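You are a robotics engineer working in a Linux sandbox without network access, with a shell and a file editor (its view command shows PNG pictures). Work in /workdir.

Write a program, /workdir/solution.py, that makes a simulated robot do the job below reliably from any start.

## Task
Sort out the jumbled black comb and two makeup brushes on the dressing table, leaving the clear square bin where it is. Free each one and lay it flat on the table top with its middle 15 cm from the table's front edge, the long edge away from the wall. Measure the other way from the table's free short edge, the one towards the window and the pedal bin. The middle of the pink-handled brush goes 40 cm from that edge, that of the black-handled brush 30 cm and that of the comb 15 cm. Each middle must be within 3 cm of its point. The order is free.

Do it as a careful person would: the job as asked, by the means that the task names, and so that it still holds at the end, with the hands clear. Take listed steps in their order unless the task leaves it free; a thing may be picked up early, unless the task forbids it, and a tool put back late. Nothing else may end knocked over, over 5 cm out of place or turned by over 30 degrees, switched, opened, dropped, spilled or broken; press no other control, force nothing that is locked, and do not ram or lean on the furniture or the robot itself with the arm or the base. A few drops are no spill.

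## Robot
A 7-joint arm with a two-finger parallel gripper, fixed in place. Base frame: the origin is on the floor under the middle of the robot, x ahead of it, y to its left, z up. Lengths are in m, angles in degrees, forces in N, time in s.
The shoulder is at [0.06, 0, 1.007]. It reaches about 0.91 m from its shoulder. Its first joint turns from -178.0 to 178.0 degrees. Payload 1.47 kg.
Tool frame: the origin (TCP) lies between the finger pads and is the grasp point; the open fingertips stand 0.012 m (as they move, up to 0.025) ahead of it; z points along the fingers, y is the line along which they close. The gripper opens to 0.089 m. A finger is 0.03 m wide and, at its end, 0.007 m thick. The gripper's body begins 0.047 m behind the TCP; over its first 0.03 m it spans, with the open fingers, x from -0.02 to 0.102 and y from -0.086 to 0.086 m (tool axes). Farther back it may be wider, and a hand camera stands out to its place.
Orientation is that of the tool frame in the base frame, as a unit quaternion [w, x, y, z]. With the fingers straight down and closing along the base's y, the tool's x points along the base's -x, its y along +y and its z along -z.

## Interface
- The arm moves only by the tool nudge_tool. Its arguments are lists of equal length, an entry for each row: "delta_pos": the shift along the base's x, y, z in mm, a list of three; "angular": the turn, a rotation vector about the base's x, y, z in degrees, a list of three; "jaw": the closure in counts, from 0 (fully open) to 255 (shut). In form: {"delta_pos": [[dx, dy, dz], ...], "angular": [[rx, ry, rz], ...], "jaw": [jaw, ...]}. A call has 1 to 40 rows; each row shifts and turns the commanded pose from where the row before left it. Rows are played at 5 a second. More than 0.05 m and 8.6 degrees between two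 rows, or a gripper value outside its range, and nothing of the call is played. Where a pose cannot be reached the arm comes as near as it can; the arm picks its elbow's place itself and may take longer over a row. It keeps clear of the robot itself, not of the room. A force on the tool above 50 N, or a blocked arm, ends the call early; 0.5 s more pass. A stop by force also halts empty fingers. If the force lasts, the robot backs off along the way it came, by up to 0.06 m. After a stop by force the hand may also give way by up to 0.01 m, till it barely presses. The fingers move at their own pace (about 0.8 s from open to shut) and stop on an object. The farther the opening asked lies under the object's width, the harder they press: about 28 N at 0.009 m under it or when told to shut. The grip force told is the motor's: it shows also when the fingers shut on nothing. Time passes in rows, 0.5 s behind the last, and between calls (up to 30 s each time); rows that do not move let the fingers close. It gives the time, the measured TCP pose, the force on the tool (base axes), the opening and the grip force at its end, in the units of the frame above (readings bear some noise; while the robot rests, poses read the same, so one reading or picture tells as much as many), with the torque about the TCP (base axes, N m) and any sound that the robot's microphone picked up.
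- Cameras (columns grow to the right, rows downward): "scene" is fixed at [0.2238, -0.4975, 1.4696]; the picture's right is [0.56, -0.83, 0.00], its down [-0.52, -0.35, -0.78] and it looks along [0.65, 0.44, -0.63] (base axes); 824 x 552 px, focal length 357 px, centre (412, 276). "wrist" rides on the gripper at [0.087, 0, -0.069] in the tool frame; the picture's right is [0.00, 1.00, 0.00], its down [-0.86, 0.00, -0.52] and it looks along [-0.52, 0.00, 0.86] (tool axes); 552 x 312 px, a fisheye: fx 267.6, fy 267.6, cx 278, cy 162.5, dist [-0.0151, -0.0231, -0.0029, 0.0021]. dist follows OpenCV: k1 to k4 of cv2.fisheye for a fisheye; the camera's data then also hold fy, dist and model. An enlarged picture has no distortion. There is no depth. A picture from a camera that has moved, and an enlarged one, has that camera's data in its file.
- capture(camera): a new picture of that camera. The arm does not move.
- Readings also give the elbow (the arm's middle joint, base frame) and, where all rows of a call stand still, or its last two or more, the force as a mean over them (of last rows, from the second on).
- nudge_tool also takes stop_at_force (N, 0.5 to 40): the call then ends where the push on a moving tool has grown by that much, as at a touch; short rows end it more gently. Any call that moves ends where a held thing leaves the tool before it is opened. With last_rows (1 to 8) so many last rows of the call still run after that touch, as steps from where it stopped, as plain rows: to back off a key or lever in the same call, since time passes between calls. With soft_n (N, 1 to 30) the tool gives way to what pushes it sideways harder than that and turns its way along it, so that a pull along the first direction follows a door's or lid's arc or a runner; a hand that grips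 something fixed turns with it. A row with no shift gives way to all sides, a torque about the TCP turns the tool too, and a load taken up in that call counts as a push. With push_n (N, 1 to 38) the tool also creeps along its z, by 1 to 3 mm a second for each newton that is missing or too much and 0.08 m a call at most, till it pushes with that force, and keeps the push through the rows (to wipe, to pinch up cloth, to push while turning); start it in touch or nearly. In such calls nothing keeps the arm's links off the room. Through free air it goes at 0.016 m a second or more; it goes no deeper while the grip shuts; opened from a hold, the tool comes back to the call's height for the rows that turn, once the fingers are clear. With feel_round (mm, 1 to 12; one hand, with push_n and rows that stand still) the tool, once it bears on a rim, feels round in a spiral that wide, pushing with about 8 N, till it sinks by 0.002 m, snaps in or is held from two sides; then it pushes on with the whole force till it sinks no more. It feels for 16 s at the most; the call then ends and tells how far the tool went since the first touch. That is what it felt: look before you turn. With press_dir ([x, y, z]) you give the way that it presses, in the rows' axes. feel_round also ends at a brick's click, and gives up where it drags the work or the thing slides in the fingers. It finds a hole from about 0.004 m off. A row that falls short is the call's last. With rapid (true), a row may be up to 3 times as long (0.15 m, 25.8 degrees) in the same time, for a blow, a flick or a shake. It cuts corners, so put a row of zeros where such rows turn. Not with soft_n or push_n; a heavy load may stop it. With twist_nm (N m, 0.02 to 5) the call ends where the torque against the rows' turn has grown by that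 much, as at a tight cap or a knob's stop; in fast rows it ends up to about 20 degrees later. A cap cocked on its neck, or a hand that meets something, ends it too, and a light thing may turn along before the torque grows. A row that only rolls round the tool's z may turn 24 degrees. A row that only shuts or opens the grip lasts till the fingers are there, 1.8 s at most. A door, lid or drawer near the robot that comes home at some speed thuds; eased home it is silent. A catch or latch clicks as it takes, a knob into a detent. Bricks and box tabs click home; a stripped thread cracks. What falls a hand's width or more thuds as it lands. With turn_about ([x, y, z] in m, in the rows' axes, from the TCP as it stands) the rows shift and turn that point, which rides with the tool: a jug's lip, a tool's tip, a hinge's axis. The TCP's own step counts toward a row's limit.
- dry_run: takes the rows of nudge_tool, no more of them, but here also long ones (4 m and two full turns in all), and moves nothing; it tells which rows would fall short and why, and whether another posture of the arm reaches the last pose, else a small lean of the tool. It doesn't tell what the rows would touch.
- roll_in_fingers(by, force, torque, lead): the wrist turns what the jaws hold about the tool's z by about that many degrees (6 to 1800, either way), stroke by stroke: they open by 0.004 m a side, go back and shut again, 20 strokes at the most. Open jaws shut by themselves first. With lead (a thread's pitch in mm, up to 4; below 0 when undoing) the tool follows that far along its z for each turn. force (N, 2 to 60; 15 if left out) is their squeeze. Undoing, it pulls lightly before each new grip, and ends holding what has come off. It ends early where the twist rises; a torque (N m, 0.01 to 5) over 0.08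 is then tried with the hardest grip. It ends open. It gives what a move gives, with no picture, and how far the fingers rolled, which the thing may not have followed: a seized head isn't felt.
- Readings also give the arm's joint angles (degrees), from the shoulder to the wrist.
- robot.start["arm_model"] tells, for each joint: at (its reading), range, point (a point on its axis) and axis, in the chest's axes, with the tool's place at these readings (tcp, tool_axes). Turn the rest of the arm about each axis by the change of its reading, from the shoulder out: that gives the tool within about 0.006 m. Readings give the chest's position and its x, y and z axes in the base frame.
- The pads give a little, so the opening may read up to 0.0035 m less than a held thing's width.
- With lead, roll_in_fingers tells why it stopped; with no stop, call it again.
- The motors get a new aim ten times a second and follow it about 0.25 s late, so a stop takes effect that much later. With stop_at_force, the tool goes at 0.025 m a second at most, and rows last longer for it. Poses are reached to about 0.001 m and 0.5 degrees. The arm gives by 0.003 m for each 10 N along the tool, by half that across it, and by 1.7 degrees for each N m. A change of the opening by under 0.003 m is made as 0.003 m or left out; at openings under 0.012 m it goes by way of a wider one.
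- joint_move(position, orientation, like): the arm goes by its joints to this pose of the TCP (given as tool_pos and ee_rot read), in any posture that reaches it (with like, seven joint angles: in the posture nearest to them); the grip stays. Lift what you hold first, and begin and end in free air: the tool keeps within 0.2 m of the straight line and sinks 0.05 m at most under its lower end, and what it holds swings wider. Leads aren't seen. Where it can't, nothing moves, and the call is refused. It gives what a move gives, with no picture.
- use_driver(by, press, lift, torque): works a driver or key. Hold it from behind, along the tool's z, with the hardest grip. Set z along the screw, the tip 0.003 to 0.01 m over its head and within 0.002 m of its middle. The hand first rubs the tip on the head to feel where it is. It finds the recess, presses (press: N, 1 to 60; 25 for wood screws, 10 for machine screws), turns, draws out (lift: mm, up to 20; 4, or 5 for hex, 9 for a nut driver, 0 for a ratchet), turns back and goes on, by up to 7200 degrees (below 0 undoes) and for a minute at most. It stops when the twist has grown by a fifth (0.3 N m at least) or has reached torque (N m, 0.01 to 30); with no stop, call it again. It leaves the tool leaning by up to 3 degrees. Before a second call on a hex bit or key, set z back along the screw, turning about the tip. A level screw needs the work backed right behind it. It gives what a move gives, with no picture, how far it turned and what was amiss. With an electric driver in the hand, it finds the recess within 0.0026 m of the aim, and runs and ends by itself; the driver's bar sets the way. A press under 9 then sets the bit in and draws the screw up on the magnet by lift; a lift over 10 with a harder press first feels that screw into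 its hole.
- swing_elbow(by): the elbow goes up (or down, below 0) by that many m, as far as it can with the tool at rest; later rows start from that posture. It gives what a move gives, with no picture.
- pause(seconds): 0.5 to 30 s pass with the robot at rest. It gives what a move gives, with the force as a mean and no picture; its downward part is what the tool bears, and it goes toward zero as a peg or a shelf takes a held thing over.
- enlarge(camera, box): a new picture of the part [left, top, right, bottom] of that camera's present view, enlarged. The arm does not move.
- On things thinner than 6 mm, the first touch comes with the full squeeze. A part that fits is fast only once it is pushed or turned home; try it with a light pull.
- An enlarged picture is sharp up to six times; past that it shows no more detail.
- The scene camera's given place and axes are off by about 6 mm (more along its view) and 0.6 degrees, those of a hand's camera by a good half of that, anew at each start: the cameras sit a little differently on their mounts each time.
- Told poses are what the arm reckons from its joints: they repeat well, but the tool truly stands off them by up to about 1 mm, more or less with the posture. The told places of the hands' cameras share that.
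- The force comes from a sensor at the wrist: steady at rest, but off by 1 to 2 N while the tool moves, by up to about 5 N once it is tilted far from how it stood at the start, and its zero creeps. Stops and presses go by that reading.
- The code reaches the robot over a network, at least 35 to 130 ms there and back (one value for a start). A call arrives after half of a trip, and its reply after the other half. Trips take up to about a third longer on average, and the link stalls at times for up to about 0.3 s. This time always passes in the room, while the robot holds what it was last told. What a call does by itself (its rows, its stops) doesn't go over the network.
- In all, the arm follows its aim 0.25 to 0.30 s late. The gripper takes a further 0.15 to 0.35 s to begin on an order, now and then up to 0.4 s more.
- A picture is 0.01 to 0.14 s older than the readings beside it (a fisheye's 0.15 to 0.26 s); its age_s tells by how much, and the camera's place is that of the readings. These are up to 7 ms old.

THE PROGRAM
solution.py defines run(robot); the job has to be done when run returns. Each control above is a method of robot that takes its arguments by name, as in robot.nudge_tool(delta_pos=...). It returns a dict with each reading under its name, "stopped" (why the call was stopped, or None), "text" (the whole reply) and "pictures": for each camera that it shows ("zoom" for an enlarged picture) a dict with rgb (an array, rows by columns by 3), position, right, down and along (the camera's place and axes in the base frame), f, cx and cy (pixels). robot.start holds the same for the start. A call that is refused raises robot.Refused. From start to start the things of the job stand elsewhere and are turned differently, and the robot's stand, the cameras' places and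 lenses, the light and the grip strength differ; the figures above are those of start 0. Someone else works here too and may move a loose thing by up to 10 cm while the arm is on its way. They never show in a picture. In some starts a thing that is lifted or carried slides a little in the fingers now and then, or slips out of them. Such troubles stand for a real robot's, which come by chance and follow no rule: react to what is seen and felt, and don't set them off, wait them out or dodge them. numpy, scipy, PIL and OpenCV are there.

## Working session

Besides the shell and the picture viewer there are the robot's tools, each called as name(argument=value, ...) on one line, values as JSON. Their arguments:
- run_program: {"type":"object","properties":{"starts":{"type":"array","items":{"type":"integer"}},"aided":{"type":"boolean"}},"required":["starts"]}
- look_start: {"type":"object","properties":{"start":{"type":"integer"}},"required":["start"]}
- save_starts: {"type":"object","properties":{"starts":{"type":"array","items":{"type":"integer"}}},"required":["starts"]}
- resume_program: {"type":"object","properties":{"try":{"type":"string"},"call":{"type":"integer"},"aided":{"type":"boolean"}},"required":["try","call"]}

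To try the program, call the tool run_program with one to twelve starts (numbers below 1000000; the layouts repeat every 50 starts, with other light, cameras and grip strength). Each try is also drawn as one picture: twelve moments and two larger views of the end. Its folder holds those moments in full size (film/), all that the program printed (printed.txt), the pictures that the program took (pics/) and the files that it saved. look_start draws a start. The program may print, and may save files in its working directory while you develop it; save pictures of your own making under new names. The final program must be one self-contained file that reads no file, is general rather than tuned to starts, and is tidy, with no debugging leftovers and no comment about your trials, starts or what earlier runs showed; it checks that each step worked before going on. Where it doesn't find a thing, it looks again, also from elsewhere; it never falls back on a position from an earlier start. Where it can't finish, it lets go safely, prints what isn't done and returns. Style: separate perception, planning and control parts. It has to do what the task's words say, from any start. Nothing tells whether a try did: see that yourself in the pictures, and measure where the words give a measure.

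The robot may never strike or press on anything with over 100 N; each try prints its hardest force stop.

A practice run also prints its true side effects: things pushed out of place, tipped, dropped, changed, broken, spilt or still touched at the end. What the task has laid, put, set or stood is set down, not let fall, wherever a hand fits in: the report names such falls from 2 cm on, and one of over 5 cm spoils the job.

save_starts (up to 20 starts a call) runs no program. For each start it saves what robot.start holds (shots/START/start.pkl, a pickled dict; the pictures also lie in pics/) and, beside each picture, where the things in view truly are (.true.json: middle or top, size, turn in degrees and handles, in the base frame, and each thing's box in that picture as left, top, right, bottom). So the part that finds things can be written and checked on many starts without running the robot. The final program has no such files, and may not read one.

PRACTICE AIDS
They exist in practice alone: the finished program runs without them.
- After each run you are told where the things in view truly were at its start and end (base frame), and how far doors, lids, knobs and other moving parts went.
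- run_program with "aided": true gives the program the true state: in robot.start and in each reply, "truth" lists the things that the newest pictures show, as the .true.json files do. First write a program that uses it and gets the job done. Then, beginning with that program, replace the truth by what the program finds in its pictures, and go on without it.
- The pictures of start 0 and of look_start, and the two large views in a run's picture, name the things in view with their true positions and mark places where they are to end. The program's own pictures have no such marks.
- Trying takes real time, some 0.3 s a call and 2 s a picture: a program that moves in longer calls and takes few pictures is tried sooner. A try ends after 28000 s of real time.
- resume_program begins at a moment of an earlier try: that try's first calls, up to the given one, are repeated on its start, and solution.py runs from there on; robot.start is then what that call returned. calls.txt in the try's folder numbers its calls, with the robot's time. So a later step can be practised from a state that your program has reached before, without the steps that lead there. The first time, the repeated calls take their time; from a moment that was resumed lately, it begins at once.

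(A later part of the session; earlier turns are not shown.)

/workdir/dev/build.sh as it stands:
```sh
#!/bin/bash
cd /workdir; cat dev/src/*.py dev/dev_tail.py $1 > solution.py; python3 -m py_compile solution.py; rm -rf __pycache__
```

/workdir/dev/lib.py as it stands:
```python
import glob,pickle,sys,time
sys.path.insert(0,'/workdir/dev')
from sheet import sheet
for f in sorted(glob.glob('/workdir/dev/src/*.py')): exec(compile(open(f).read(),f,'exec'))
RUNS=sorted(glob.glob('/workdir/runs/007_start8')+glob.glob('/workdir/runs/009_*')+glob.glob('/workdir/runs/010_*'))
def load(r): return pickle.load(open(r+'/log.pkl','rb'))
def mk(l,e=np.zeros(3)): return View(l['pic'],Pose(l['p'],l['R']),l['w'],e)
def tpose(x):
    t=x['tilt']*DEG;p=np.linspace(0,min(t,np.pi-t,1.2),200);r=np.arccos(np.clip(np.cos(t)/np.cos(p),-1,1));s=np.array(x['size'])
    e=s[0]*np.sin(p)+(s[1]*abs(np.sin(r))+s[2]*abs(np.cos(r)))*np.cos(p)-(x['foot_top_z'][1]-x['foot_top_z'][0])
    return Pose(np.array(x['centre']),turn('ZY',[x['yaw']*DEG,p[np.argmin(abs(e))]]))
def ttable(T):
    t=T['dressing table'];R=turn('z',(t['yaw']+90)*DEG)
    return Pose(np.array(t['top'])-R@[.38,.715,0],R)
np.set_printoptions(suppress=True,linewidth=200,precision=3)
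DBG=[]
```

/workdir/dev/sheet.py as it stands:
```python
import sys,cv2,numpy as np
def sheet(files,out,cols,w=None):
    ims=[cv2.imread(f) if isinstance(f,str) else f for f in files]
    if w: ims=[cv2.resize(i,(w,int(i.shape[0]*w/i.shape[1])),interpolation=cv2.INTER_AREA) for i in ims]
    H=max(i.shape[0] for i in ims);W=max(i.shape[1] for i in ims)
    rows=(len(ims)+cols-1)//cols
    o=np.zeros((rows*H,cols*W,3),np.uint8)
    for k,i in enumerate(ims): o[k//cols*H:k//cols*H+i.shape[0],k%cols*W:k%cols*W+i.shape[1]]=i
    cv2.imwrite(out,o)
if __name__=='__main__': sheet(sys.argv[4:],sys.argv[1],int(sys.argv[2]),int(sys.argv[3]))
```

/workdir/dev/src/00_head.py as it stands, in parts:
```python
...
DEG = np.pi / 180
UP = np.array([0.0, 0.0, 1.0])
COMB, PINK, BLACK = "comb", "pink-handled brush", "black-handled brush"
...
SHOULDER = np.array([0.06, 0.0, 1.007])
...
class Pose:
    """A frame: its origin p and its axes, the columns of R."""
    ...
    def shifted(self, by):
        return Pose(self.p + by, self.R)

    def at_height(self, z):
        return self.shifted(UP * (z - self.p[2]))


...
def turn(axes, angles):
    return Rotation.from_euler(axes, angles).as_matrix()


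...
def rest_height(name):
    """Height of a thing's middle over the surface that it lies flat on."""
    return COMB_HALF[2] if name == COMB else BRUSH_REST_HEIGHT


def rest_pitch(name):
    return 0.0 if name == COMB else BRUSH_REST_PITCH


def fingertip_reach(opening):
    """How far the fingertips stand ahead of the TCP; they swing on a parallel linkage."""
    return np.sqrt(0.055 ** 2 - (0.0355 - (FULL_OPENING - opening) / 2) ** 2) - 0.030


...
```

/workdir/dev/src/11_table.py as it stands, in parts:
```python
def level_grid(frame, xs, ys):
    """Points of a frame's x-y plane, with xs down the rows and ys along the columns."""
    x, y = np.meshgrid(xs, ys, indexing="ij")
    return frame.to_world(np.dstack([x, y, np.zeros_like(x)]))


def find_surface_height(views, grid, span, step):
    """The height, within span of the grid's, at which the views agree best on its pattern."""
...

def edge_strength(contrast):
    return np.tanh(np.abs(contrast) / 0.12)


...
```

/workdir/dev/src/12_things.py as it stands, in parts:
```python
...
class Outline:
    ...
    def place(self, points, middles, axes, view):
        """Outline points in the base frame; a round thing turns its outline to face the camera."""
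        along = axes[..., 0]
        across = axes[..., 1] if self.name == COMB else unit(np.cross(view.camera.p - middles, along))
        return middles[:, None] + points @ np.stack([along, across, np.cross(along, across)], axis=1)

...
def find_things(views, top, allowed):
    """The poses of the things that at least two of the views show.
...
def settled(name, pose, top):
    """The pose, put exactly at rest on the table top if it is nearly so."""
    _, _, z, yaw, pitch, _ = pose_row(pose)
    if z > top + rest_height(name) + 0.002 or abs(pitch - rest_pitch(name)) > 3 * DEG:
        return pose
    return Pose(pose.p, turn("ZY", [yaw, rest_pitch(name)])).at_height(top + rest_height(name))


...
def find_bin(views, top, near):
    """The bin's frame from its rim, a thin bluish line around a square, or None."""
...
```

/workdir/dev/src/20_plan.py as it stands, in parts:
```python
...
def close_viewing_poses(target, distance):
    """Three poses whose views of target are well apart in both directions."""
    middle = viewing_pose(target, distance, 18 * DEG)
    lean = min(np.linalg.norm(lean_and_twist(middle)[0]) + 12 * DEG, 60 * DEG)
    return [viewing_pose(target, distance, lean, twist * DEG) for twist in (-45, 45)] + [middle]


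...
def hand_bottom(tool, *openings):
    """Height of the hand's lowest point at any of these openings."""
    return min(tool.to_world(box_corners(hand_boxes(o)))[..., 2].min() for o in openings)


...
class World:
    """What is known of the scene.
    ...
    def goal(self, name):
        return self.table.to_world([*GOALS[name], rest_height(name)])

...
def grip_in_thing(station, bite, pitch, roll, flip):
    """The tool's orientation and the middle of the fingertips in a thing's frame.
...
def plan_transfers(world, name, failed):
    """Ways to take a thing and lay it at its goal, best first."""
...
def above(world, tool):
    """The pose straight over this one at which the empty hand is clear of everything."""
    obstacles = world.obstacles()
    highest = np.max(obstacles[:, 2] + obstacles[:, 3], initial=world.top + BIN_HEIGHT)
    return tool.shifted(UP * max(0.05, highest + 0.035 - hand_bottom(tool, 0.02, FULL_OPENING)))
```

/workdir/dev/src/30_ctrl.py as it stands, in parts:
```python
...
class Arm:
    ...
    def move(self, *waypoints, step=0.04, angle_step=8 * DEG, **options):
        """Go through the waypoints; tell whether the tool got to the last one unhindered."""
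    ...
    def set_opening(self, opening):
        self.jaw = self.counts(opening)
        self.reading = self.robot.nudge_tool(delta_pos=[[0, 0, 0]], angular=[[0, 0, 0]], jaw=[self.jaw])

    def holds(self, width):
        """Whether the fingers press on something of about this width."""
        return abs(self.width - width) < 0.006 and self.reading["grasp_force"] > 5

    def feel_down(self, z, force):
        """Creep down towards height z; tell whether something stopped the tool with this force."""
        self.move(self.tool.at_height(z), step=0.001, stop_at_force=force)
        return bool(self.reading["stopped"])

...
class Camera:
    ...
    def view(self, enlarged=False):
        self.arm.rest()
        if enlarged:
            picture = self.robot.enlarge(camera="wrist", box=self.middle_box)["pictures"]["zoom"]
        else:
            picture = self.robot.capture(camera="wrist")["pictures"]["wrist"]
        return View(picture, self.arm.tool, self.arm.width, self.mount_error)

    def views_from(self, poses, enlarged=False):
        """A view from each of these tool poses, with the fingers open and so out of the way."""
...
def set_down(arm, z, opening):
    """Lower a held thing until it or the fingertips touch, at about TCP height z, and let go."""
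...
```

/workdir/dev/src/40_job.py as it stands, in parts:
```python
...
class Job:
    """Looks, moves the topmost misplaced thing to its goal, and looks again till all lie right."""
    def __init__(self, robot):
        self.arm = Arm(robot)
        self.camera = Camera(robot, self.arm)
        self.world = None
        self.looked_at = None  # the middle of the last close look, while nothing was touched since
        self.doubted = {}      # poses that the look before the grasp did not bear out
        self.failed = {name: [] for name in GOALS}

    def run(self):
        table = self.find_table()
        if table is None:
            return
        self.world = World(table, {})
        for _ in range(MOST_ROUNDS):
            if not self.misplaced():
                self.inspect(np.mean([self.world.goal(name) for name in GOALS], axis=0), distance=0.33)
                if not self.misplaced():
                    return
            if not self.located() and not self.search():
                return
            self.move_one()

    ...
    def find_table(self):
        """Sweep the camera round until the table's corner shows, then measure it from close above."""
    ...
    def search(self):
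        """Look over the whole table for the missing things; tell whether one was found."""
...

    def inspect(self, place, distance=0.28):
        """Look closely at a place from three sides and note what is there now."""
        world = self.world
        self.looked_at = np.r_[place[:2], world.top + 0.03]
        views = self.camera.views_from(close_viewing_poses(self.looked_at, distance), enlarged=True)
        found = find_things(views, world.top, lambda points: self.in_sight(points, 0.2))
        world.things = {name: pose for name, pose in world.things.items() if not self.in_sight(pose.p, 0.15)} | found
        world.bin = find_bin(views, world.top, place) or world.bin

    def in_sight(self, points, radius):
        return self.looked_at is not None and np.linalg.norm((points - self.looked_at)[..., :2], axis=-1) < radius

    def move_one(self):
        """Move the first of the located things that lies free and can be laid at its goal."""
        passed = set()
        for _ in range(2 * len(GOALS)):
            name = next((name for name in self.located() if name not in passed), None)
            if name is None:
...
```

View /workdir/dev/a.png

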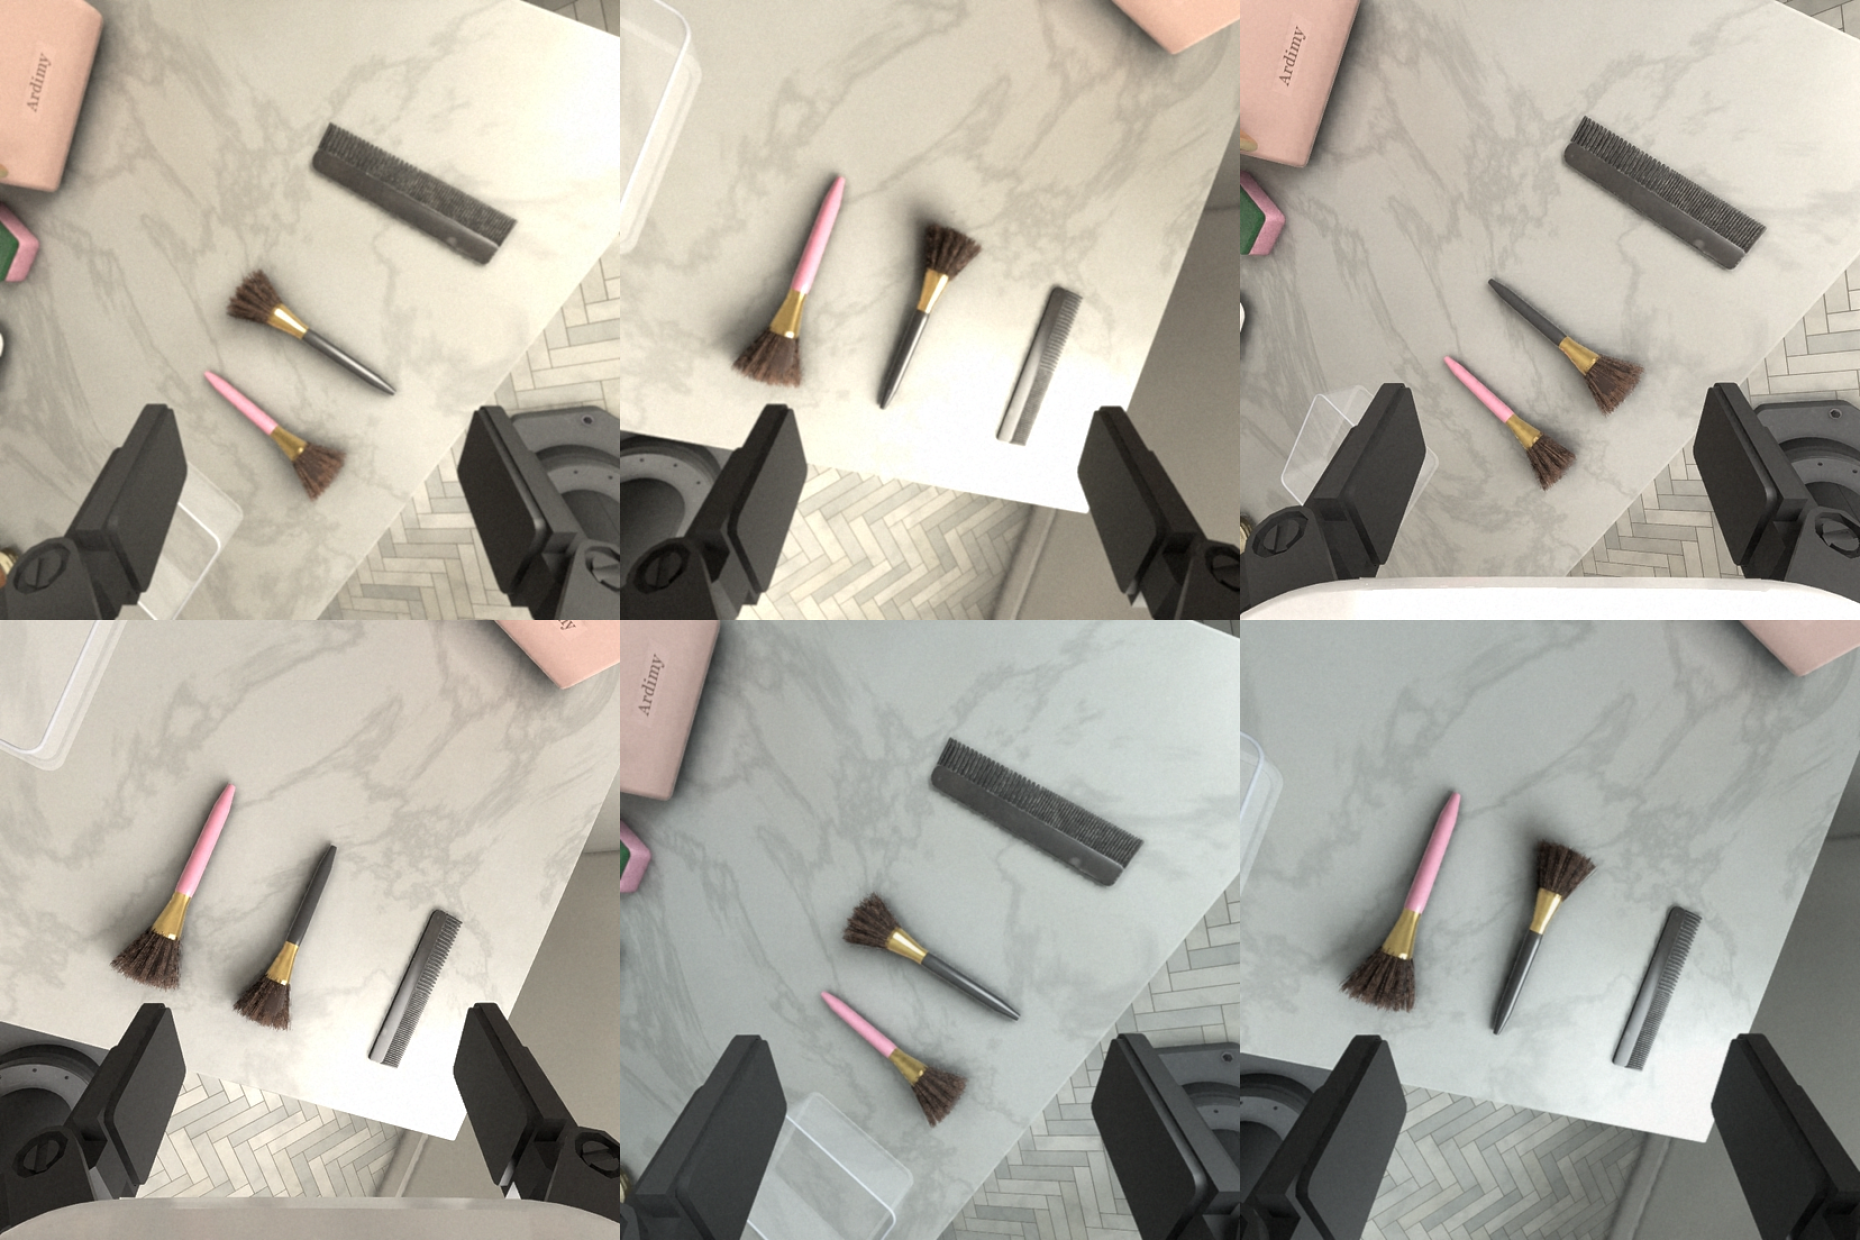

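```bash
cd /workdir && grep -v -E "^view|^    (pink|black|bin)" runs/013_start67/trace.txt | sed -n 8,75p | cut -c1-190; echo ......; grep -B9 -A1 "left the tool" runs/013_start56/trace.txt | cut -c1-190
cat > dev/t8.py <<'E'
exec(open('dev/lib.py').read())
for r in sorted(glob.glob('runs/01[123]_*')):
    L=load(r);z=[i for i,l in enumerate(L) if l['pic'].get('model')!='fisheye']
    out=[]
    for k in list(range(0,len(z),3))[:6]:
        V=[mk(L[i],L[i]['e']) for i in z[k:k+3]]
        c=V[2].at_height(V[2].centre[None],.79)[0];c[2]=.76
        s=np.arange(-.15,.15,.0015)
        out.append(find_surface_height(V,level_grid(Pose(c,np.eye(3)),s,s),.008,.0005))
    print(r,(np.array(out)-.76)*1e3,open(r+'/trace.txt').read().split('TABLE')[-1].strip())
E
python3 dev/t8.py
```

```text
jaw 0.0620 0.0619 0.0 [0.3, -0.3, -0.1] 
move {} t 60.2 True z 0.8818 off [-0.2  0.9 -0.1] w 0.0619 0.1 [0.0, -0.5, 0.0]  
    shows comb 0.794 0.001 0.002 0.000
move {'step': 0.004, 'stop_at_force': 5} t 63.7 True z 0.8504 off [-0.1  0.2  0.3] w 0.0619 0.0 [0.5, -0.2, 0.3]  
move {'step': 0.002, 'stop_at_force': 4} t 66.5 True z 0.8302 off [0.  0.9 0.1] w 0.0619 0.0 [0.3, -0.2, 0.2]  
jaw 0.0280 0.0401 27.2 [0.3, -0.1, 0.5] 
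move {'step': 0.005, 'stop_at_force': 12} t 69.8 True z 0.8599 off [ 0.2 -0.   0.1] w 0.0401 27.2 [0.5, -0.3, -0.2]  
move {} t 75.4 True z 0.8052 off [-1.2 -0.8 -0.4] w 0.0401 26.8 [0.2, -0.2, 0.4]  
DROP at 24 of 26
jaw 0.0521 0.052 0.1 [0.3, -0.1, 0.1] 
jaw 0.0281 0.0279 0.1 [0.3, -0.2, 0.1] 
jaw 0.0620 0.0619 0.1 [0.3, -0.1, 0.2] 
move {'step': 0.015} t 82.0 True z 0.8754 off [ 0.5  0.2 -0.3] w 0.0619 0.0 [0.3, -0.4, 0.0]  
jaw 0.0888 0.0887 0.1 [0.4, -0.4, 0.1] 
    comb [0.684 -0.347 0.7606 y178 p0 r1] [0.91, 0.92, 0.84]
TRANSFER comb cost 9.3 9.5 held [0.006, 0.0, 0.024] [-0.996, 0.0, -0.087] open 0.062 True spare 0.036 0.029 clear 0.2600 rel z 0.7831 lean 5.000
jaw 0.0620 0.0619 0.1 [0.2, -0.3, 0.0] 
move {} t 98.9 True z 0.8725 off [ 0.5 -0.2 -0.7] w 0.0619 0.0 [0.2, -0.7, 0.0]  
    shows comb 0.850 0.000 0.000 0.003
move {'step': 0.004, 'stop_at_force': 5} t 104.4 True z 0.8031 off [-0.  -0.5  0. ] w 0.0619 0.0 [0.2, -0.2, 0.2]  
move {'step': 0.002, 'stop_at_force': 4} t 106.9 True z 0.7864 off [ 0.5  0.9 -0.7] w 0.0619 0.0 [0.0, -0.2, 0.3]  
move {'step': 0.001, 'stop_at_force': 3} t 109.2 False z 0.7821 off [-0.3  0.   8.5] w 0.0619 1.3 [-0.4, -0.2, 0.9] stopped in row 9: the force on the tool changed by as much a 
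move {'step': 0.002} t 110.2 True z 0.7854 off [ 0.   0.2 -0.2] w 0.0619 0.1 [-0.2, -0.2, 0.0]  
jaw 0.0280 0.0401 26.9 [0.1, 0.2, 2.2] 
move {'step': 0.005, 'stop_at_force': 12} t 113.4 False z 0.8022 off [ 0.4  0.  -0.9] w 0.0279 0.0 [-0.1, -0.3, -0.2] stopped in row 4: the held thing left the tool; the commande 
jaw 0.0620 0.0619 0.1 [-0.1, -0.4, -0.1] 
move {'step': 0.015} t 116.4 True z 0.8725 off [ 0.3  0.2 -0.7] w 0.0619 0.1 [0.1, -0.5, -0.4]  
jaw 0.0888 0.0887 0.0 [0.0, -0.3, 0.1] 
    comb [0.685 -0.345 0.7605 y-2 p-0 r-1] [0.91, 0.91, 0.84]
TRANSFER comb cost 9.3 9.5 held [0.006, 0.0, 0.024] [0.996, -0.0, 0.087] open 0.062 True spare 0.037 0.029 clear 0.2585 rel z 0.7831 lean 5.000
jaw 0.0620 0.0619 0.1 [0.2, -0.3, 0.4] 
move {} t 132.8 True z 0.8725 off [-0.7  0.1 -0.7] w 0.0619 0.0 [-0.1, -0.4, 0.0]  
    shows comb 0.847 0.002 0.002 0.009
move {'step': 0.004, 'stop_at_force': 5} t 138.3 True z 0.8028 off [ 0.  -0.1 -0.3] w 0.0619 0.1 [0.3, -0.5, 0.2]  
move {'step': 0.002, 'stop_at_force': 4} t 140.5 True z 0.7867 off [-0.2 -0.2 -0.4] w 0.0619 0.1 [0.2, -0.7, 0.3]  
move {'step': 0.001, 'stop_at_force': 3} t 142.8 False z 0.7821 off [-0.1 -0.2  8.5] w 0.0619 0.1 [-0.1, -0.6, 0.8] stopped in row 9: the force on the tool changed by as much a 
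move {'step': 0.002} t 143.8 True z 0.7854 off [-0.2  0.2 -0.2] w 0.0619 0.1 [0.2, -0.6, 0.0]  
jaw 0.0280 0.0401 27.1 [0.8, -0.1, 2.6] 
move {'step': 0.005, 'stop_at_force': 12} t 146.8 True z 0.8021 off [-0.3  0.1 -1. ] w 0.0401 26.9 [0.1, -0.5, 0.1]  
move {} t 148.2 False z 0.8028 off [-0.  -0.6 -0.3] w 0.0279 0.0 [0.6, -0.4, 0.4] stopped in row 3: the held thing left the tool; the commande 
jaw 0.0620 0.0619 0.0 [0.1, -0.4, 0.3] 
move {'step': 0.015} t 151.3 True z 0.8722 off [ 0.1  0.3 -1.1] w 0.0619 0.1 [0.4, -0.8, 0.0]  
jaw 0.0888 0.0887 0.0 [0.2, -0.4, 0.2] 
    comb [0.674 -0.372 0.7608 y-179 p-0 r1] [0.92, 0.92, 0.84]
    comb [1.021 0.079 0.7699 y89 p1 r-7] [0.22, 0.28, 0.18]
TRANSFER pink-handled brush cost 2.8 3.1 held [-0.027, 0.0, 0.012] [-0.94, 0.0, -0.342] open 0.036 False spare 0.030 0.141 clear 0.0086 rel z 0.7883 lean 29.446
jaw 0.0360 0.0364 0.0 [0.1, -0.8, 0.3] 
move {} t 185.6 True z 0.8787 off [ 0.1 -0.3  0.1] w 0.0364 0.1 [0.4, -0.8, 0.4]  
    shows pink-handled brush 0.960 0.000 0.000 0.016
move {'step': 0.004, 'stop_at_force': 5} t 190.1 True z 0.8302 off [-0.3  0.5  0.1] w 0.0364 0.0 [0.4, -0.8, 0.2]  
move {'step': 0.002, 'stop_at_force': 4} t 192.9 True z 0.8106 off [-0.2 -0.1  0.5] w 0.0364 0.0 [0.4, -0.7, 0.4]  
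jaw 0.0020 0.0136 25.3 [0.5, -0.8, 0.6] 
move {'step': 0.005, 'stop_at_force': 12} t 197.6 True z 0.8809 off [0.4 0.1 0.4] w 0.0136 25.2 [0.4, -0.6, 0.1]  
move {} t 198.5 True z 0.8801 off [-0.4 -0.5  0.5] w 0.0136 24.6 [0.4, -0.7, 0.0]  
DROP at 1 of 15
jaw 0.0256 0.0252 0.0 [0.4, -0.8, 0.4] 
jaw 0.0016 0.0027 0.1 [0.4, -0.8, 0.4] 
jaw 0.0360 0.0357 0.0 [0.4, -0.9, 0.4] 
move {'step': 0.015} t 205.6 True z 0.9297 off [-0.2 -0.1  0.6] w 0.0357 0.0 [0.3, -0.4, 0.5]  
jaw 0.0888 0.0887 0.0 [0.5, -0.5, 0.5] 
    comb [1.020 0.079 0.7745 y-92 p-2 r-3] [0.24, 0.3, 0.17]
TRANSFER pink-handled brush cost 2.6 2.7 held [-0.024, 0.0, 0.009] [-0.966, 0.0, -0.259] open 0.036 False spare 0.031 0.123 clear 0.0119 rel z 0.7855 lean 34.945
jaw 0.0360 0.0364 0.0 [0.4, -0.6, 0.2] 
move {} t 229.2 True z 0.8881 off [-0.2  0.2  0.5] w 0.0364 0.1 [0.7, -0.6, 0.6]  
    shows pink-handled brush 0.699 0.000 0.002 0.009
move {'step': 0.004, 'stop_at_force': 5} t 234.0 True z 0.8327 off [ 0.1 -0.3 -1.3] w 0.0364 0.0 [0.8, -1.3, 0.4]  
move {'step': 0.002, 'stop_at_force': 4} t 236.6 True z 0.8137 off [-0.3  0.  -0.3] w 0.0364 0.1 [0.4, -0.8, 0.6]  
jaw 0.0020 0.0136 24.3 [0.7, -1.0, 0.7] 
......
TRANSFER comb cost 13.9 14.1 held [0.078, 0.0, 0.011] [-0.985, 0.0, 0.174] open 0.062 False spare 0.130 0.120 clear 0.1820 rel z 0.7821 lean 10.061
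jaw 0.0620 0.0619 0.1 [0.5, 0.4, -1.3] 
move {} t 558.7 True z 0.8719 off [-0.4 -0.3 -0.7] w 0.0619 0.0 [0.5, 0.8, -1.3]  
view 80 t 559.9 [25.8, 28.2, -1.0, 93.3, -4.5, 67.7, -14.7]
    shows comb 0.751 0.002 0.001 0.011
move {'step': 0.004, 'stop_at_force': 5} t 563.9 True z 0.8042 off [-0.4  0.3 -0.3] w 0.0619 0.1 [0.7, 0.5, -1.2]  
move {'step': 0.002, 'stop_at_force': 4} t 566.5 True z 0.7844 off [-0.3 -0.  -0.1] w 0.0619 0.1 [0.7, 0.6, -1.2]  
jaw 0.0280 0.0401 27.6 [-0.7, 1.6, 3.5] 
move {'step': 0.005, 'stop_at_force': 12} t 569.4 True z 0.8001 off [-0.5 -1.1 -2.7] w 0.0401 28.0 [0.8, 0.9, -1.4]  
move {} t 571.7 False z 0.8011 off [-0.4  0.4 -1. ] w 0.0281 0.1 [0.6, 0.9, -1.0] stopped in row 9: the held thing left the tool; the commande 
jaw 0.0620 0.0619 0.0 [0.6, 0.7, -1.4] 
runs/011_start11 [2.  1.5 1.5 1.5] [0.779 -0.042 0.7580 y45 p0 r0] mount [-0.003, -0.0, 0.006]
runs/011_start12 [0. 0. 0. 1.] [0.673 -0.008 0.7560 y45 p0 r0] mount [-0.001, -0.0, 0.008]
runs/011_start8 [0.5 0.5 0.5 0. ] [0.523 -0.532 0.7580 y0 p0 r0] mount [0.001, -0.002, 0.0]
runs/012_start0 [-1.  -2.  -2.  -2.5] [0.712 0.032 0.7580 y45 p0 r0] mount [-0.005, 0.001, 0.01]
runs/012_start1 [ 0.5  0.5 -0.5  0.5] [0.744 -0.009 0.7560 y45 p0 r0] mount [-0.002, -0.003, 0.003]
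runs/012_start13 [1.5 1.  1.5 1.5 2.  2. ] [0.708 -0.112 0.7570 y45 p0 r0] mount [-0.003, 0.002, 0.005]
runs/012_start14 [0.  0.5 0.  0. ] [0.709 -0.114 0.7570 y45 p0 r0] mount [-0.002, -0.002, 0.001]
runs/012_start18 [1.5 1.  1.  2. ] [0.637 -0.040 0.7590 y45 p0 r0] mount [0.0, -0.001, 0.001]
runs/012_start2 [-2.5 -2.5 -2.  -1.5] [0.673 -0.005 0.7580 y45 p0 r0] mount [-0.002, 0.005, 0.009]
runs/012_start20 [-1.  -1.  -1.5 -1. ] [0.518 -0.532 0.7570 y-0 p0 r0] mount [-0.004, -0.002, 0.003]
runs/012_start22 [1.  1.  0.5 1.5] [0.674 -0.077 0.7580 y45 p0 r0] mount [-0.001, -0.004, 0.006]
runs/012_start27 [ 0.5  0.5  0.  -0.5] [0.709 -0.038 0.7590 y45 p0 r0] mount [-0.004, 0.0, -0.002]
runs/012_start3 [4.5 4.5 4.5 4.5 5.5 4.5] [0.671 -0.006 0.7590 y45 p0 r0] mount [-0.002, 0.001, 0.01]
runs/012_start4 [2.  1.5 1.5 1.5] [0.671 -0.004 0.7590 y45 p0 r0] mount [-0.002, 0.002, 0.007]
runs/012_start9 [ 0.  -0.5 -0.5  1. ] [0.707 0.031 0.7580 y45 p0 r0] mount [-0.003, 0.005, 0.004]
runs/013_start55 [3.  1.5 2.5 2.  2.  3. ] [0.673 -0.076 0.7570 y45 p0 r0] mount [-0.004, -0.002, 0.003]
runs/013_start56 [-0.5 -1.  -1.  -1.5 -1.  -1. ] [0.675 -0.079 0.7560 y45 p0 r0] mount [-0.004, 0.0, 0.001]
runs/013_start57 [1.  1.  1.  0.5 1.  1. ] [0.708 -0.041 0.7570 y45 p0 r0] mount [0.004, -0.003, -0.001]
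runs/013_start60 [-1.5 -1.  -1.  -1.5 -1.5 -1. ] [0.673 -0.008 0.7560 y45 p0 r0] mount [-0.001, -0.002, -0.006]
runs/013_start65 [1.  1.  0.  0.5 1.  1. ] [0.743 -0.004 0.7580 y45 p0 r0] mount [-0.004, -0.002, 0.009]
runs/013_start66 [ 0.  -0.5 -0.5 -0.5  0.   0. ] [0.674 -0.010 0.7560 y45 p0 r0] mount [0.002, -0.002, 0.001]
runs/013_start67 [-0.5 -0.5 -1.  -0.5  0.   0. ] [0.521 -0.529 0.7580 y-0 p0 r0] mount [0.001, 0.0, 0.005]
runs/013_start69 [ 0.5  1.   1.  -0.5  0.5  0. ] [0.744 -0.075 0.7570 y45 p0 r0] mount [-0.001, -0.004, 0.009]
```

```bash
cd /workdir && python3 - <<'E'
p='dev/src/40_job.py';s=open(p).read()
old=s[s.index('    def inspect(self'):s.index('    def in_sight(')]
new='''    def inspect(self, place, distance=0.28):
        """Look closely at a place from three sides and note what is there now.

        Heights are taken over the table top as these same views show it, which cancels their error.
        """
        world = self.world
        self.looked_at = np.r_[place[:2], world.top + 0.03]
        views = self.camera.views_from(close_viewing_poses(self.looked_at, distance), enlarged=True)
        top = find_top_near(views, self.corner.p[2], place)
        world.table = self.corner.at_height((self.corner.p[2] + top) / 2)
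        world.things = {name: pose for name, pose in world.things.items() if not self.in_sight(pose.p, 0.15)}
        for name, pose in find_things(views, top, lambda points: self.in_sight(points, 0.2)).items():
            world.things[name] = pose.shifted(UP * (world.top - top))
        if found := find_bin(views, top, place):
            world.bin = found.at_height(world.top)

'''
s=s.replace(old,new)
s=s.replace('''        table = self.find_table()
        if table is None:
            return
        self.world = World(table, {})
''','''        self.corner = self.find_table()
        if self.corner is None:
            return
        self.world = World(self.corner, {})
''')
s=s.replace('''        self.world = None
''','''        self.corner = None     # the table's frame as measured at its free front corner
        self.world = None
''')
open(p,'w').write(s)
p='dev/src/11_table.py';s=open(p).read()
s=s.replace('''def edge_strength(''','''def find_top_near(views, top, place):
    """The height of the table top around a place, given that it is about top."""
    span = np.arange(-0.15, 0.15, 0.0015)
    return find_surface_height(views, level_grid(Pose(place, np.eye(3)).at_height(top), span, span), 0.01, 0.0005)


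def edge_strength(''',1)
open(p,'w').write(s)
p='dev/src/12_things.py';s=open(p).read()
s=s.replace("if z > top + rest_height(name) + 0.002 or abs(pitch - rest_pitch(name)) > 3 * DEG:","if z > top + rest_height(name) + 0.002 or abs(pitch - rest_pitch(name)) > 4 * DEG:")
open(p,'w').write(s)
E
cat > dev/pinch_tail.py <<'E'

def _run(robot):
    job=Job(robot);job.corner=job.find_table();job.world=w=World(job.corner,{});job.search();job.move_one();arm=job.arm
    job.inspect(w.goal(COMB))
    for pitch,press,play,squeeze in [(0,0,.022,.012),(5,0,.022,.012),(10,0,.022,.012),(0,.001,.022,.012),(5,.001,.022,.012),(0,-.001,.022,.012),(5,-.001,.022,.012),(0,0,.022,.003),(5,0,.022,.003),(20,0,.022,.012)]:
        pose=w.things[COMB]
        tools=[]
        for flip in (0,np.pi):
            tips=pose@grip_in_thing(0,.002,pitch*DEG,0,flip);tools.append(tips.shifted(-tips.R[:,2]*fingertip_reach(.04)))
        tool=min(tools,key=posture_cost);o=.04+play
        arm.set_opening(o);arm.move(tool.shifted(.05*UP));arm.move(tool.shifted(.006*UP),step=.01)
        swing=hand_bottom(tool,o)-hand_bottom(tool,.04)
        arm.feel_down(tool.p[2]-swing-.006,3);zt=hand_bottom(arm.tool,o)
        arm.move(arm.tool.shifted(UP*(swing-press)),step=.002);f0=arm.reading['force'][2]
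        arm.set_opening(.04-squeeze);zb=hand_bottom(arm.tool,.04);f=arm.reading['force'][2]-f0;g=arm.reading['grasp_force']
        up=arm.tool.shifted(.02*UP)
        ok=[arm.holds(.04),arm.move(up,step=.005,stop_at_force=12) and arm.holds(.04)]
        if ok[-1]: ok.append(arm.move(up.shifted(.12*w.table.R[:,1]),up,step=.018) and arm.holds(.04))
        if ok[-1]: job.camera.view();set_down(arm,tool.p[2],o)
        else: arm.set_opening(o)
        print(pitch,press,squeeze,'touch %.4f closed %.4f f %.1f grip %.0f'%(zt,zb,f,g),ok)
        arm.move(above(w,arm.tool))
        if not ok[-1]: job.inspect(arm.tool.p)
E
dev/build.sh dev/pinch_tail.py
```

```text
(no output)
```

run_program(starts=[2,67,56,4])

```text
start 2: the program ran to its end; ended at 325 s after 218 calls; force stops 0; side effects: makeup brush doesn't lie flat; picture: runs/014_start2/film.png
truly, at the start (base frame, m): comb middle [0.36, 0.487, 0.816], turned 35.0 degrees; dressing table top [0.431, 0.771, 0.76], turned -45.0 degrees; makeup brush middle [0.347, 0.492, 0.792], turned -89.0 degrees; makeup brush middle [0.353, 0.494, 0.779], turned 0.0 degrees; square bin middle [0.353, 0.494, 0.787], turned -45.0 degrees
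truly, at the end (base frame, m): comb middle [0.679, 0.204, 0.762], turned 45.0 degrees; dressing table top [0.431, 0.771, 0.76], turned -45.0 degrees; makeup brush middle [0.347, 0.492, 0.792], turned -89.0 degrees; makeup brush middle [0.353, 0.494, 0.779], turned 0.0 degrees; beauty fridge door middle [0.869, 0.517, 0.902], turned to 0.0 degrees (shut 0.0, open 115.0)
truly, parts that move: kitchen scale tare button slides from 0 (shut) to 2 (open) mm: -0 at the start, -0 to -0 on the way, -0 at the end; upper table drawer slides from 0 (shut) to 460 (open) mm: 0 at the start, 0 to 0 on the way, 0 at the end; beauty fridge door turns from 0 (shut) to 115 (open) degrees: 0 at the start, 0 to 0 on the way, 0 at the end
0 0 0.012 touch 0.7605 closed 0.7605 f 0.3 grip 27 [True, True, True]
5 0 0.012 touch 0.7602 closed 0.7615 f 2.1 grip 28 [True, True, True]
10 0 0.012 touch 0.7603 closed 0.7604 f 0.4 grip 28 [True, True, True]
0 0.001 0.012 touch 0.7603 closed 0.7603 f 3.9 grip 28 [True, True, True]
5 0.001 0.012 touch 0.7603 closed 0.7602 f 3.2 grip 28 [True, True, True]
0 -0.001 0.012 touch 0.7604 closed 0.7610 f 0.0 grip 28 [True, True, True]
5 -0.001 0.012 touch 0.7602 closed 0.7610 f 0.2 grip 28 [True, True, True]
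0 0 0.003 touch 0.7604 closed 0.7605 f -0.1 grip 18 [True, True, True]
5 0 0.003 touch 0.7603 closed 0.7618 f 2.6 grip 18 [True, True, True]
20 0 0.012 touch 0.7639 closed 0.7651 f 2.9 grip 1 [False, False]

start 67: the program ran to its end; ended at 350 s after 228 calls; force stops 0; side effects: makeup brush doesn't lie flat; picture: runs/014_start67/film.png
truly, at the start (base frame, m): comb middle [0.849, 0.04, 0.816], turned -10.0 degrees; dressing table top [0.9, 0.19, 0.76], turned -90.0 degrees; makeup brush middle [0.844, 0.052, 0.792], turned -134.0 degrees; makeup brush middle [0.849, 0.05, 0.779], turned -45.0 degrees
truly, at the end (base frame, m): comb middle [0.673, -0.169, 0.762], turned -4.0 degrees; dressing table top [0.9, 0.19, 0.76], turned -90.0 degrees; makeup brush middle [0.844, 0.052, 0.792], turned -134.0 degrees; makeup brush middle [0.849, 0.05, 0.779], turned -45.0 degrees; square bin middle [0.849, 0.05, 0.787], turned -90.0 degrees; beauty fridge door middle [1.03, -0.299, 0.902], turned to 0.0 degrees (shut 0.0, open 115.0)
truly, parts that move: kitchen scale tare button slides from 0 (shut) to 2 (open) mm: -0 at the start, -0 to -0 on the way, -0 at the end; beauty fridge door turns from 0 (shut) to 115 (open) degrees: 0 at the start, 0 to 0 on the way, 0 at the end; upper table drawer slides from 0 (shut) to 460 (open) mm: 0 at the start, 0 to 0 on the way, 0 at the end
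0 0 0.012 touch 0.7603 closed 0.7607 f 0.1 grip 27 [True, True, True]
5 0 0.012 touch 0.7602 closed 0.7605 f 1.7 grip 27 [True, True, True]
10 0 0.012 touch 0.7603 closed 0.7605 f 2.4 grip 27 [True, True, False]
0 0.001 0.012 touch 0.7604 closed 0.7602 f 2.6 grip 27 [True, True, False]
5 0.001 0.012 touch 0.7604 closed 0.7616 f 3.2 grip 27 [True, True, True]
0 -0.001 0.012 touch 0.7605 closed 0.7620 f 0.0 grip 27 [True, True, True]
5 -0.001 0.012 touch 0.7605 closed 0.7616 f 0.1 grip 27 [True, True, True]
0 0 0.003 touch 0.7603 closed 0.7604 f 0.2 grip 18 [True, True, True]
5 0 0.003 touch 0.7604 closed 0.7617 f 2.5 grip 17 [True, True, True]
20 0 0.012 touch 0.7604 closed 0.7606 f 1.1 grip 27 [True, True, False]

start 56: the program ran to its end; ended at 347 s after 233 calls; force stops 0; side effects: makeup brush doesn't lie flat; picture: runs/014_start56/film.png
truly, at the start (base frame, m): comb middle [0.511, 0.568, 0.816], turned 35.0 degrees; makeup brush middle [0.498, 0.573, 0.792], turned -89.0 degrees; makeup brush middle [0.504, 0.575, 0.779], turned 0.0 degrees; lip balm stick cap middle [0.283, 0.792, 0.816], turned -25.0 degrees; lip balm stick cap middle [0.233, 0.813, 0.816], turned -45.0 degrees; lip balm stick middle [0.283, 0.792, 0.792], turned -25.0 degrees; lip balm stick middle [0.233, 0.813, 0.792], turned -45.0 degrees
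truly, at the end (base frame, m): comb middle [0.533, 0.278, 0.762], turned 42.0 degrees; dressing table top [0.431, 0.7, 0.76], turned -45.0 degrees; makeup brush middle [0.498, 0.573, 0.792], turned -89.0 degrees; makeup brush middle [0.504, 0.575, 0.779], turned 0.0 degrees; square bin middle [0.504, 0.575, 0.787], turned -45.0 degrees; beauty fridge door middle [0.869, 0.446, 0.902], turned to 0.0 degrees (shut 0.0, open 115.0); upper table drawer middle [0.665, 0.22, 0.521], slid to 0.0 (shut 0.0, open 0.46); sponge middle [0.778, 0.623, 0.776]
truly, parts that move: kitchen scale tare button slides from 0 (shut) to 2 (open) mm: -0 at the start, -0 to -0 on the way, -0 at the end; beauty fridge door turns from 0 (shut) to 115 (open) degrees: 0 at the start, 0 to 0 on the way, 0 at the end; cleanser bottle pump slides from 0 (shut) to 12 (open) mm: -0 at the start, -0 to -0 on the way, -0 at the end; upper table drawer slides from 0 (shut) to 460 (open) mm: 0 at the start, 0 to 0 on the way, 0 at the end; beauty fridge switch slides from 0 (shut) to 12 (open) mm: 12 at the start, 12 to 12 on the way, 12 at the end
0 0 0.012 touch 0.7607 closed 0.7607 f -0.2 grip 28 [True, True, False]
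5 0 0.012 touch 0.7606 closed 0.7618 f 2.8 grip 28 [True, True, True]
10 0 0.012 touch 0.7605 closed 0.7607 f 0.4 grip 28 [True, True, False]
0 0.001 0.012 touch 0.7606 closed 0.7606 f 3.9 grip 28 [True, True, True]
5 0.001 0.012 touch 0.7606 closed 0.7620 f 3.9 grip 28 [True, True, False]
0 -0.001 0.012 touch 0.7605 closed 0.7614 f 0.1 grip 28 [True, True, True]
5 -0.001 0.012 touch 0.7605 closed 0.7619 f 0.6 grip 28 [True, True, False]
0 0 0.003 touch 0.7606 closed 0.7608 f 0.0 grip 19 [True, True, True]
5 0 0.003 touch 0.7607 closed 0.7603 f 1.7 grip 18 [True, True, True]
20 0 0.012 touch 0.7605 closed 0.7604 f 0.3 grip 28 [True, True, True]

start 4: the program ran to its end; ended at 358 s after 232 calls; force stops 0; side effects: makeup brush doesn't lie flat; picture: runs/014_start4/film.png
truly, at the start (base frame, m): comb middle [0.515, 0.643, 0.816], turned 35.0 degrees; dressing table top [0.431, 0.771, 0.76], turned -45.0 degrees; makeup brush middle [0.503, 0.648, 0.792], turned -89.0 degrees; makeup brush middle [0.509, 0.65, 0.779], turned 0.0 degrees; square bin middle [0.508, 0.65, 0.787], turned -45.0 degrees
truly, at the end (base frame, m): comb middle [0.494, 0.416, 0.762], turned 42.0 degrees; dressing table top [0.431, 0.771, 0.76], turned -45.0 degrees; makeup brush middle [0.503, 0.648, 0.792], turned -89.0 degrees; makeup brush middle [0.509, 0.65, 0.779], turned 0.0 degrees; square bin middle [0.508, 0.65, 0.787], turned -45.0 degrees; beauty fridge door middle [0.869, 0.517, 0.902], turned to 0.0 degrees (shut 0.0, open 115.0); kitchen scale tare button middle [0.657, 0.777, 0.779], slid to -0.0 (shut 0.0, open 0.002); sponge middle [0.778, 0.693, 0.776]
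truly, parts that move: kitchen scale tare button slides from 0 (shut) to 2 (open) mm: -0 at the start, -0 to -0 on the way, -0 at the end; beauty fridge door turns from 0 (shut) to 115 (open) degrees: 0 at the start, 0 to 0 on the way, 0 at the end; cleanser bottle pump slides from 0 (shut) to 12 (open) mm: -0 at the start, -0 to -0 on the way, -0 at the end; upper table drawer slides from 0 (shut) to 460 (open) mm: 0 at the start, 0 to 0 on the way, 0 at the end
The comb slipped out of the fingers; looking for it.
0 0 0.012 touch 0.7600 closed 0.7603 f 0.7 grip 28 [True, True, True]
5 0 0.012 touch 0.7598 closed 0.7602 f 1.1 grip 28 [True, True, True]
10 0 0.012 touch 0.7600 closed 0.7600 f 1.8 grip 28 [True, True, False]
0 0.001 0.012 touch 0.7602 closed 0.7601 f 1.6 grip 28 [True, True, True]
5 0.001 0.012 touch 0.7600 closed 0.7604 f 3.0 grip 28 [True, True, True]
0 -0.001 0.012 touch 0.7599 closed 0.7609 f 0.1 grip 28 [True, True, False]
5 -0.001 0.012 touch 0.7602 closed 0.7611 f 0.0 grip 28 [True, True, False]
0 0 0.003 touch 0.7601 closed 0.7603 f -0.2 grip 18 [True, True, True]
5 0 0.003 touch 0.7602 closed 0.7602 f 2.0 grip 18 [True, True, True]
20 0 0.012 touch 0.7599 closed 0.7603 f 1.0 grip 27 [True, True, True]
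```

```bash
cd /workdir && grep -B8 -A9 -m1 "left the tool" runs/014_start4/trace.txt | cut -c1-190
cat > dev/t9.py <<'E'
exec(open('dev/lib.py').read())
R=turn('z',45*DEG)
def world(sh,b):
    tb=Pose(np.r_[(SHOULDER-R@[*sh,0])[:2],.76],R)
    return World(tb,{},tb@Pose(np.array([*b,0]),np.eye(3)))
def put(w,n,x,y,yaw): w.things[n]=w.table@Pose(np.array([x,y,rest_height(n)]),turn('ZY',[yaw*DEG,rest_pitch(n)]))
if __name__=='__main__':
  for b in ((.2,.575),(.33,.565)):
    for n,yaw in ((COMB,0),(PINK,180),(BLACK,0)):
        out=[]
        for gap in np.arange(.016,.08,.008):
            w=world((-.45,.48),b);put(w,n,b[0]-.02,b[1]-.068-gap-(n==COMB)*.005,yaw);t=time.time()
            T=plan_transfers(w,n,[]);out.append('%.0f:%s'%(gap*1e3,'%.1f'%T[0].cost if T else '-'))
        print(b,n,out,'%.1fs'%(time.time()-t))
  for yaw in (0,180):
    out=[]
    for gap in np.arange(.02,.05,.004):
        w=world((-.45,.48),(.2,.575));put(w,PINK,.15,.4,180);put(w,BLACK,.15,.4+gap,yaw)
        T=plan_transfers(w,BLACK,[]);out.append('%.0f:%s'%(gap*1e3,'%.1f'%T[0].cost if T else '-'))
    print(out)
E
python3 dev/t9.py
```

```text
jaw 0.0620 0.0622 0.0 [-0.2, 0.2, -0.4] 
move {} t 57.6 True z 0.8822 off [ 0.3  0.6 -0.1] w 0.0622 0.2 [-0.3, 0.1, -0.7]  
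view 12 t 58.7 [59.5, 53.9, -5.6, 56.6, -0.9, 51.1, 23.0]
    shows comb 0.788 0.002 0.000 -0.010
move {'step': 0.004, 'stop_at_force': 5} t 61.2 True z 0.8488 off [-0.1 -0.  -0.3] w 0.0622 0.1 [-0.2, 0.4, -0.3]  
move {'step': 0.002, 'stop_at_force': 4} t 63.9 True z 0.8289 off [ 0.  -0.4 -0.2] w 0.0622 0.1 [-0.2, 0.2, 0.1]  
jaw 0.0280 0.04 27.8 [0.0, 0.3, -0.1] 
move {'step': 0.005, 'stop_at_force': 12} t 67.5 True z 0.8635 off [ 0.5 -0.2  0.9] w 0.04 28.1 [-0.3, 0.3, -0.5]  
move {} t 73.5 False z 0.8078 off [ 0.2 -0.8 -0. ] w 0.0281 0.0 [-0.1, 0.4, -0.3] stopped in row 26: the held thing left the tool; the command 
jaw 0.0620 0.0622 0.1 [-0.1, 0.5, -0.4] 
move {'step': 0.015} t 76.2 True z 0.878 off [ 0.1 -0.1  0. ] w 0.0622 0.0 [-0.2, 0.2, -0.5]  
jaw 0.0888 0.0888 0.0 [-0.2, 0.2, -0.4] 
view 13 t 81.0 [27.2, 8.5, -12.7, 120.4, 9.7, 21.5, 33.3]
view 14 t 84.2 [5.0, 8.7, 17.9, 120.4, -12.2, 21.7, -31.3]
view 15 t 86.9 [17.9, 21.8, 1.0, 93.9, -0.8, 46.3, 0.4]
    comb [0.656 0.255 0.7614 y43 p-0 r-1] [0.95, 0.93, 0.98]
    pink-handled brush None [0.0, 0.0, 0.0]
    black-handled brush None [0.0, 0.0, 0.0]
(0.2, 0.575) comb ['16:9.2', '24:14.5', '32:27.2', '40:23.0', '48:20.1', '56:17.0', '64:11.7', '72:10.9'] 0.5s
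(0.2, 0.575) pink-handled brush ['16:4.8', '24:15.5', '32:9.9', '40:6.5', '48:4.0', '56:1.9', '64:1.9', '72:1.4'] 1.2s
(0.2, 0.575) black-handled brush ['16:4.8', '24:15.7', '32:9.9', '40:6.5', '48:4.0', '56:1.9', '64:1.9', '72:1.4'] 1.4s
(0.33, 0.565) comb ['16:10.6', '24:15.9', '32:27.2', '40:23.0', '48:20.1', '56:18.9', '64:13.4', '72:13.1'] 0.4s
(0.33, 0.565) pink-handled brush ['16:5.2', '24:-', '32:12.0', '40:8.6', '48:5.6', '56:3.4', '64:3.0', '72:3.0'] 0.9s
(0.33, 0.565) black-handled brush ['16:6.7', '24:16.5', '32:12.5', '40:9.2', '48:5.3', '56:4.1', '64:4.0', '72:2.9'] 1.1s
['20:13.7', '24:15.1', '28:8.0', '32:4.1', '36:2.5', '40:2.0', '44:2.0', '48:2.0']
['20:-', '24:13.9', '28:7.9', '32:4.1', '36:2.7', '40:2.0', '44:2.0', '48:2.0']
```

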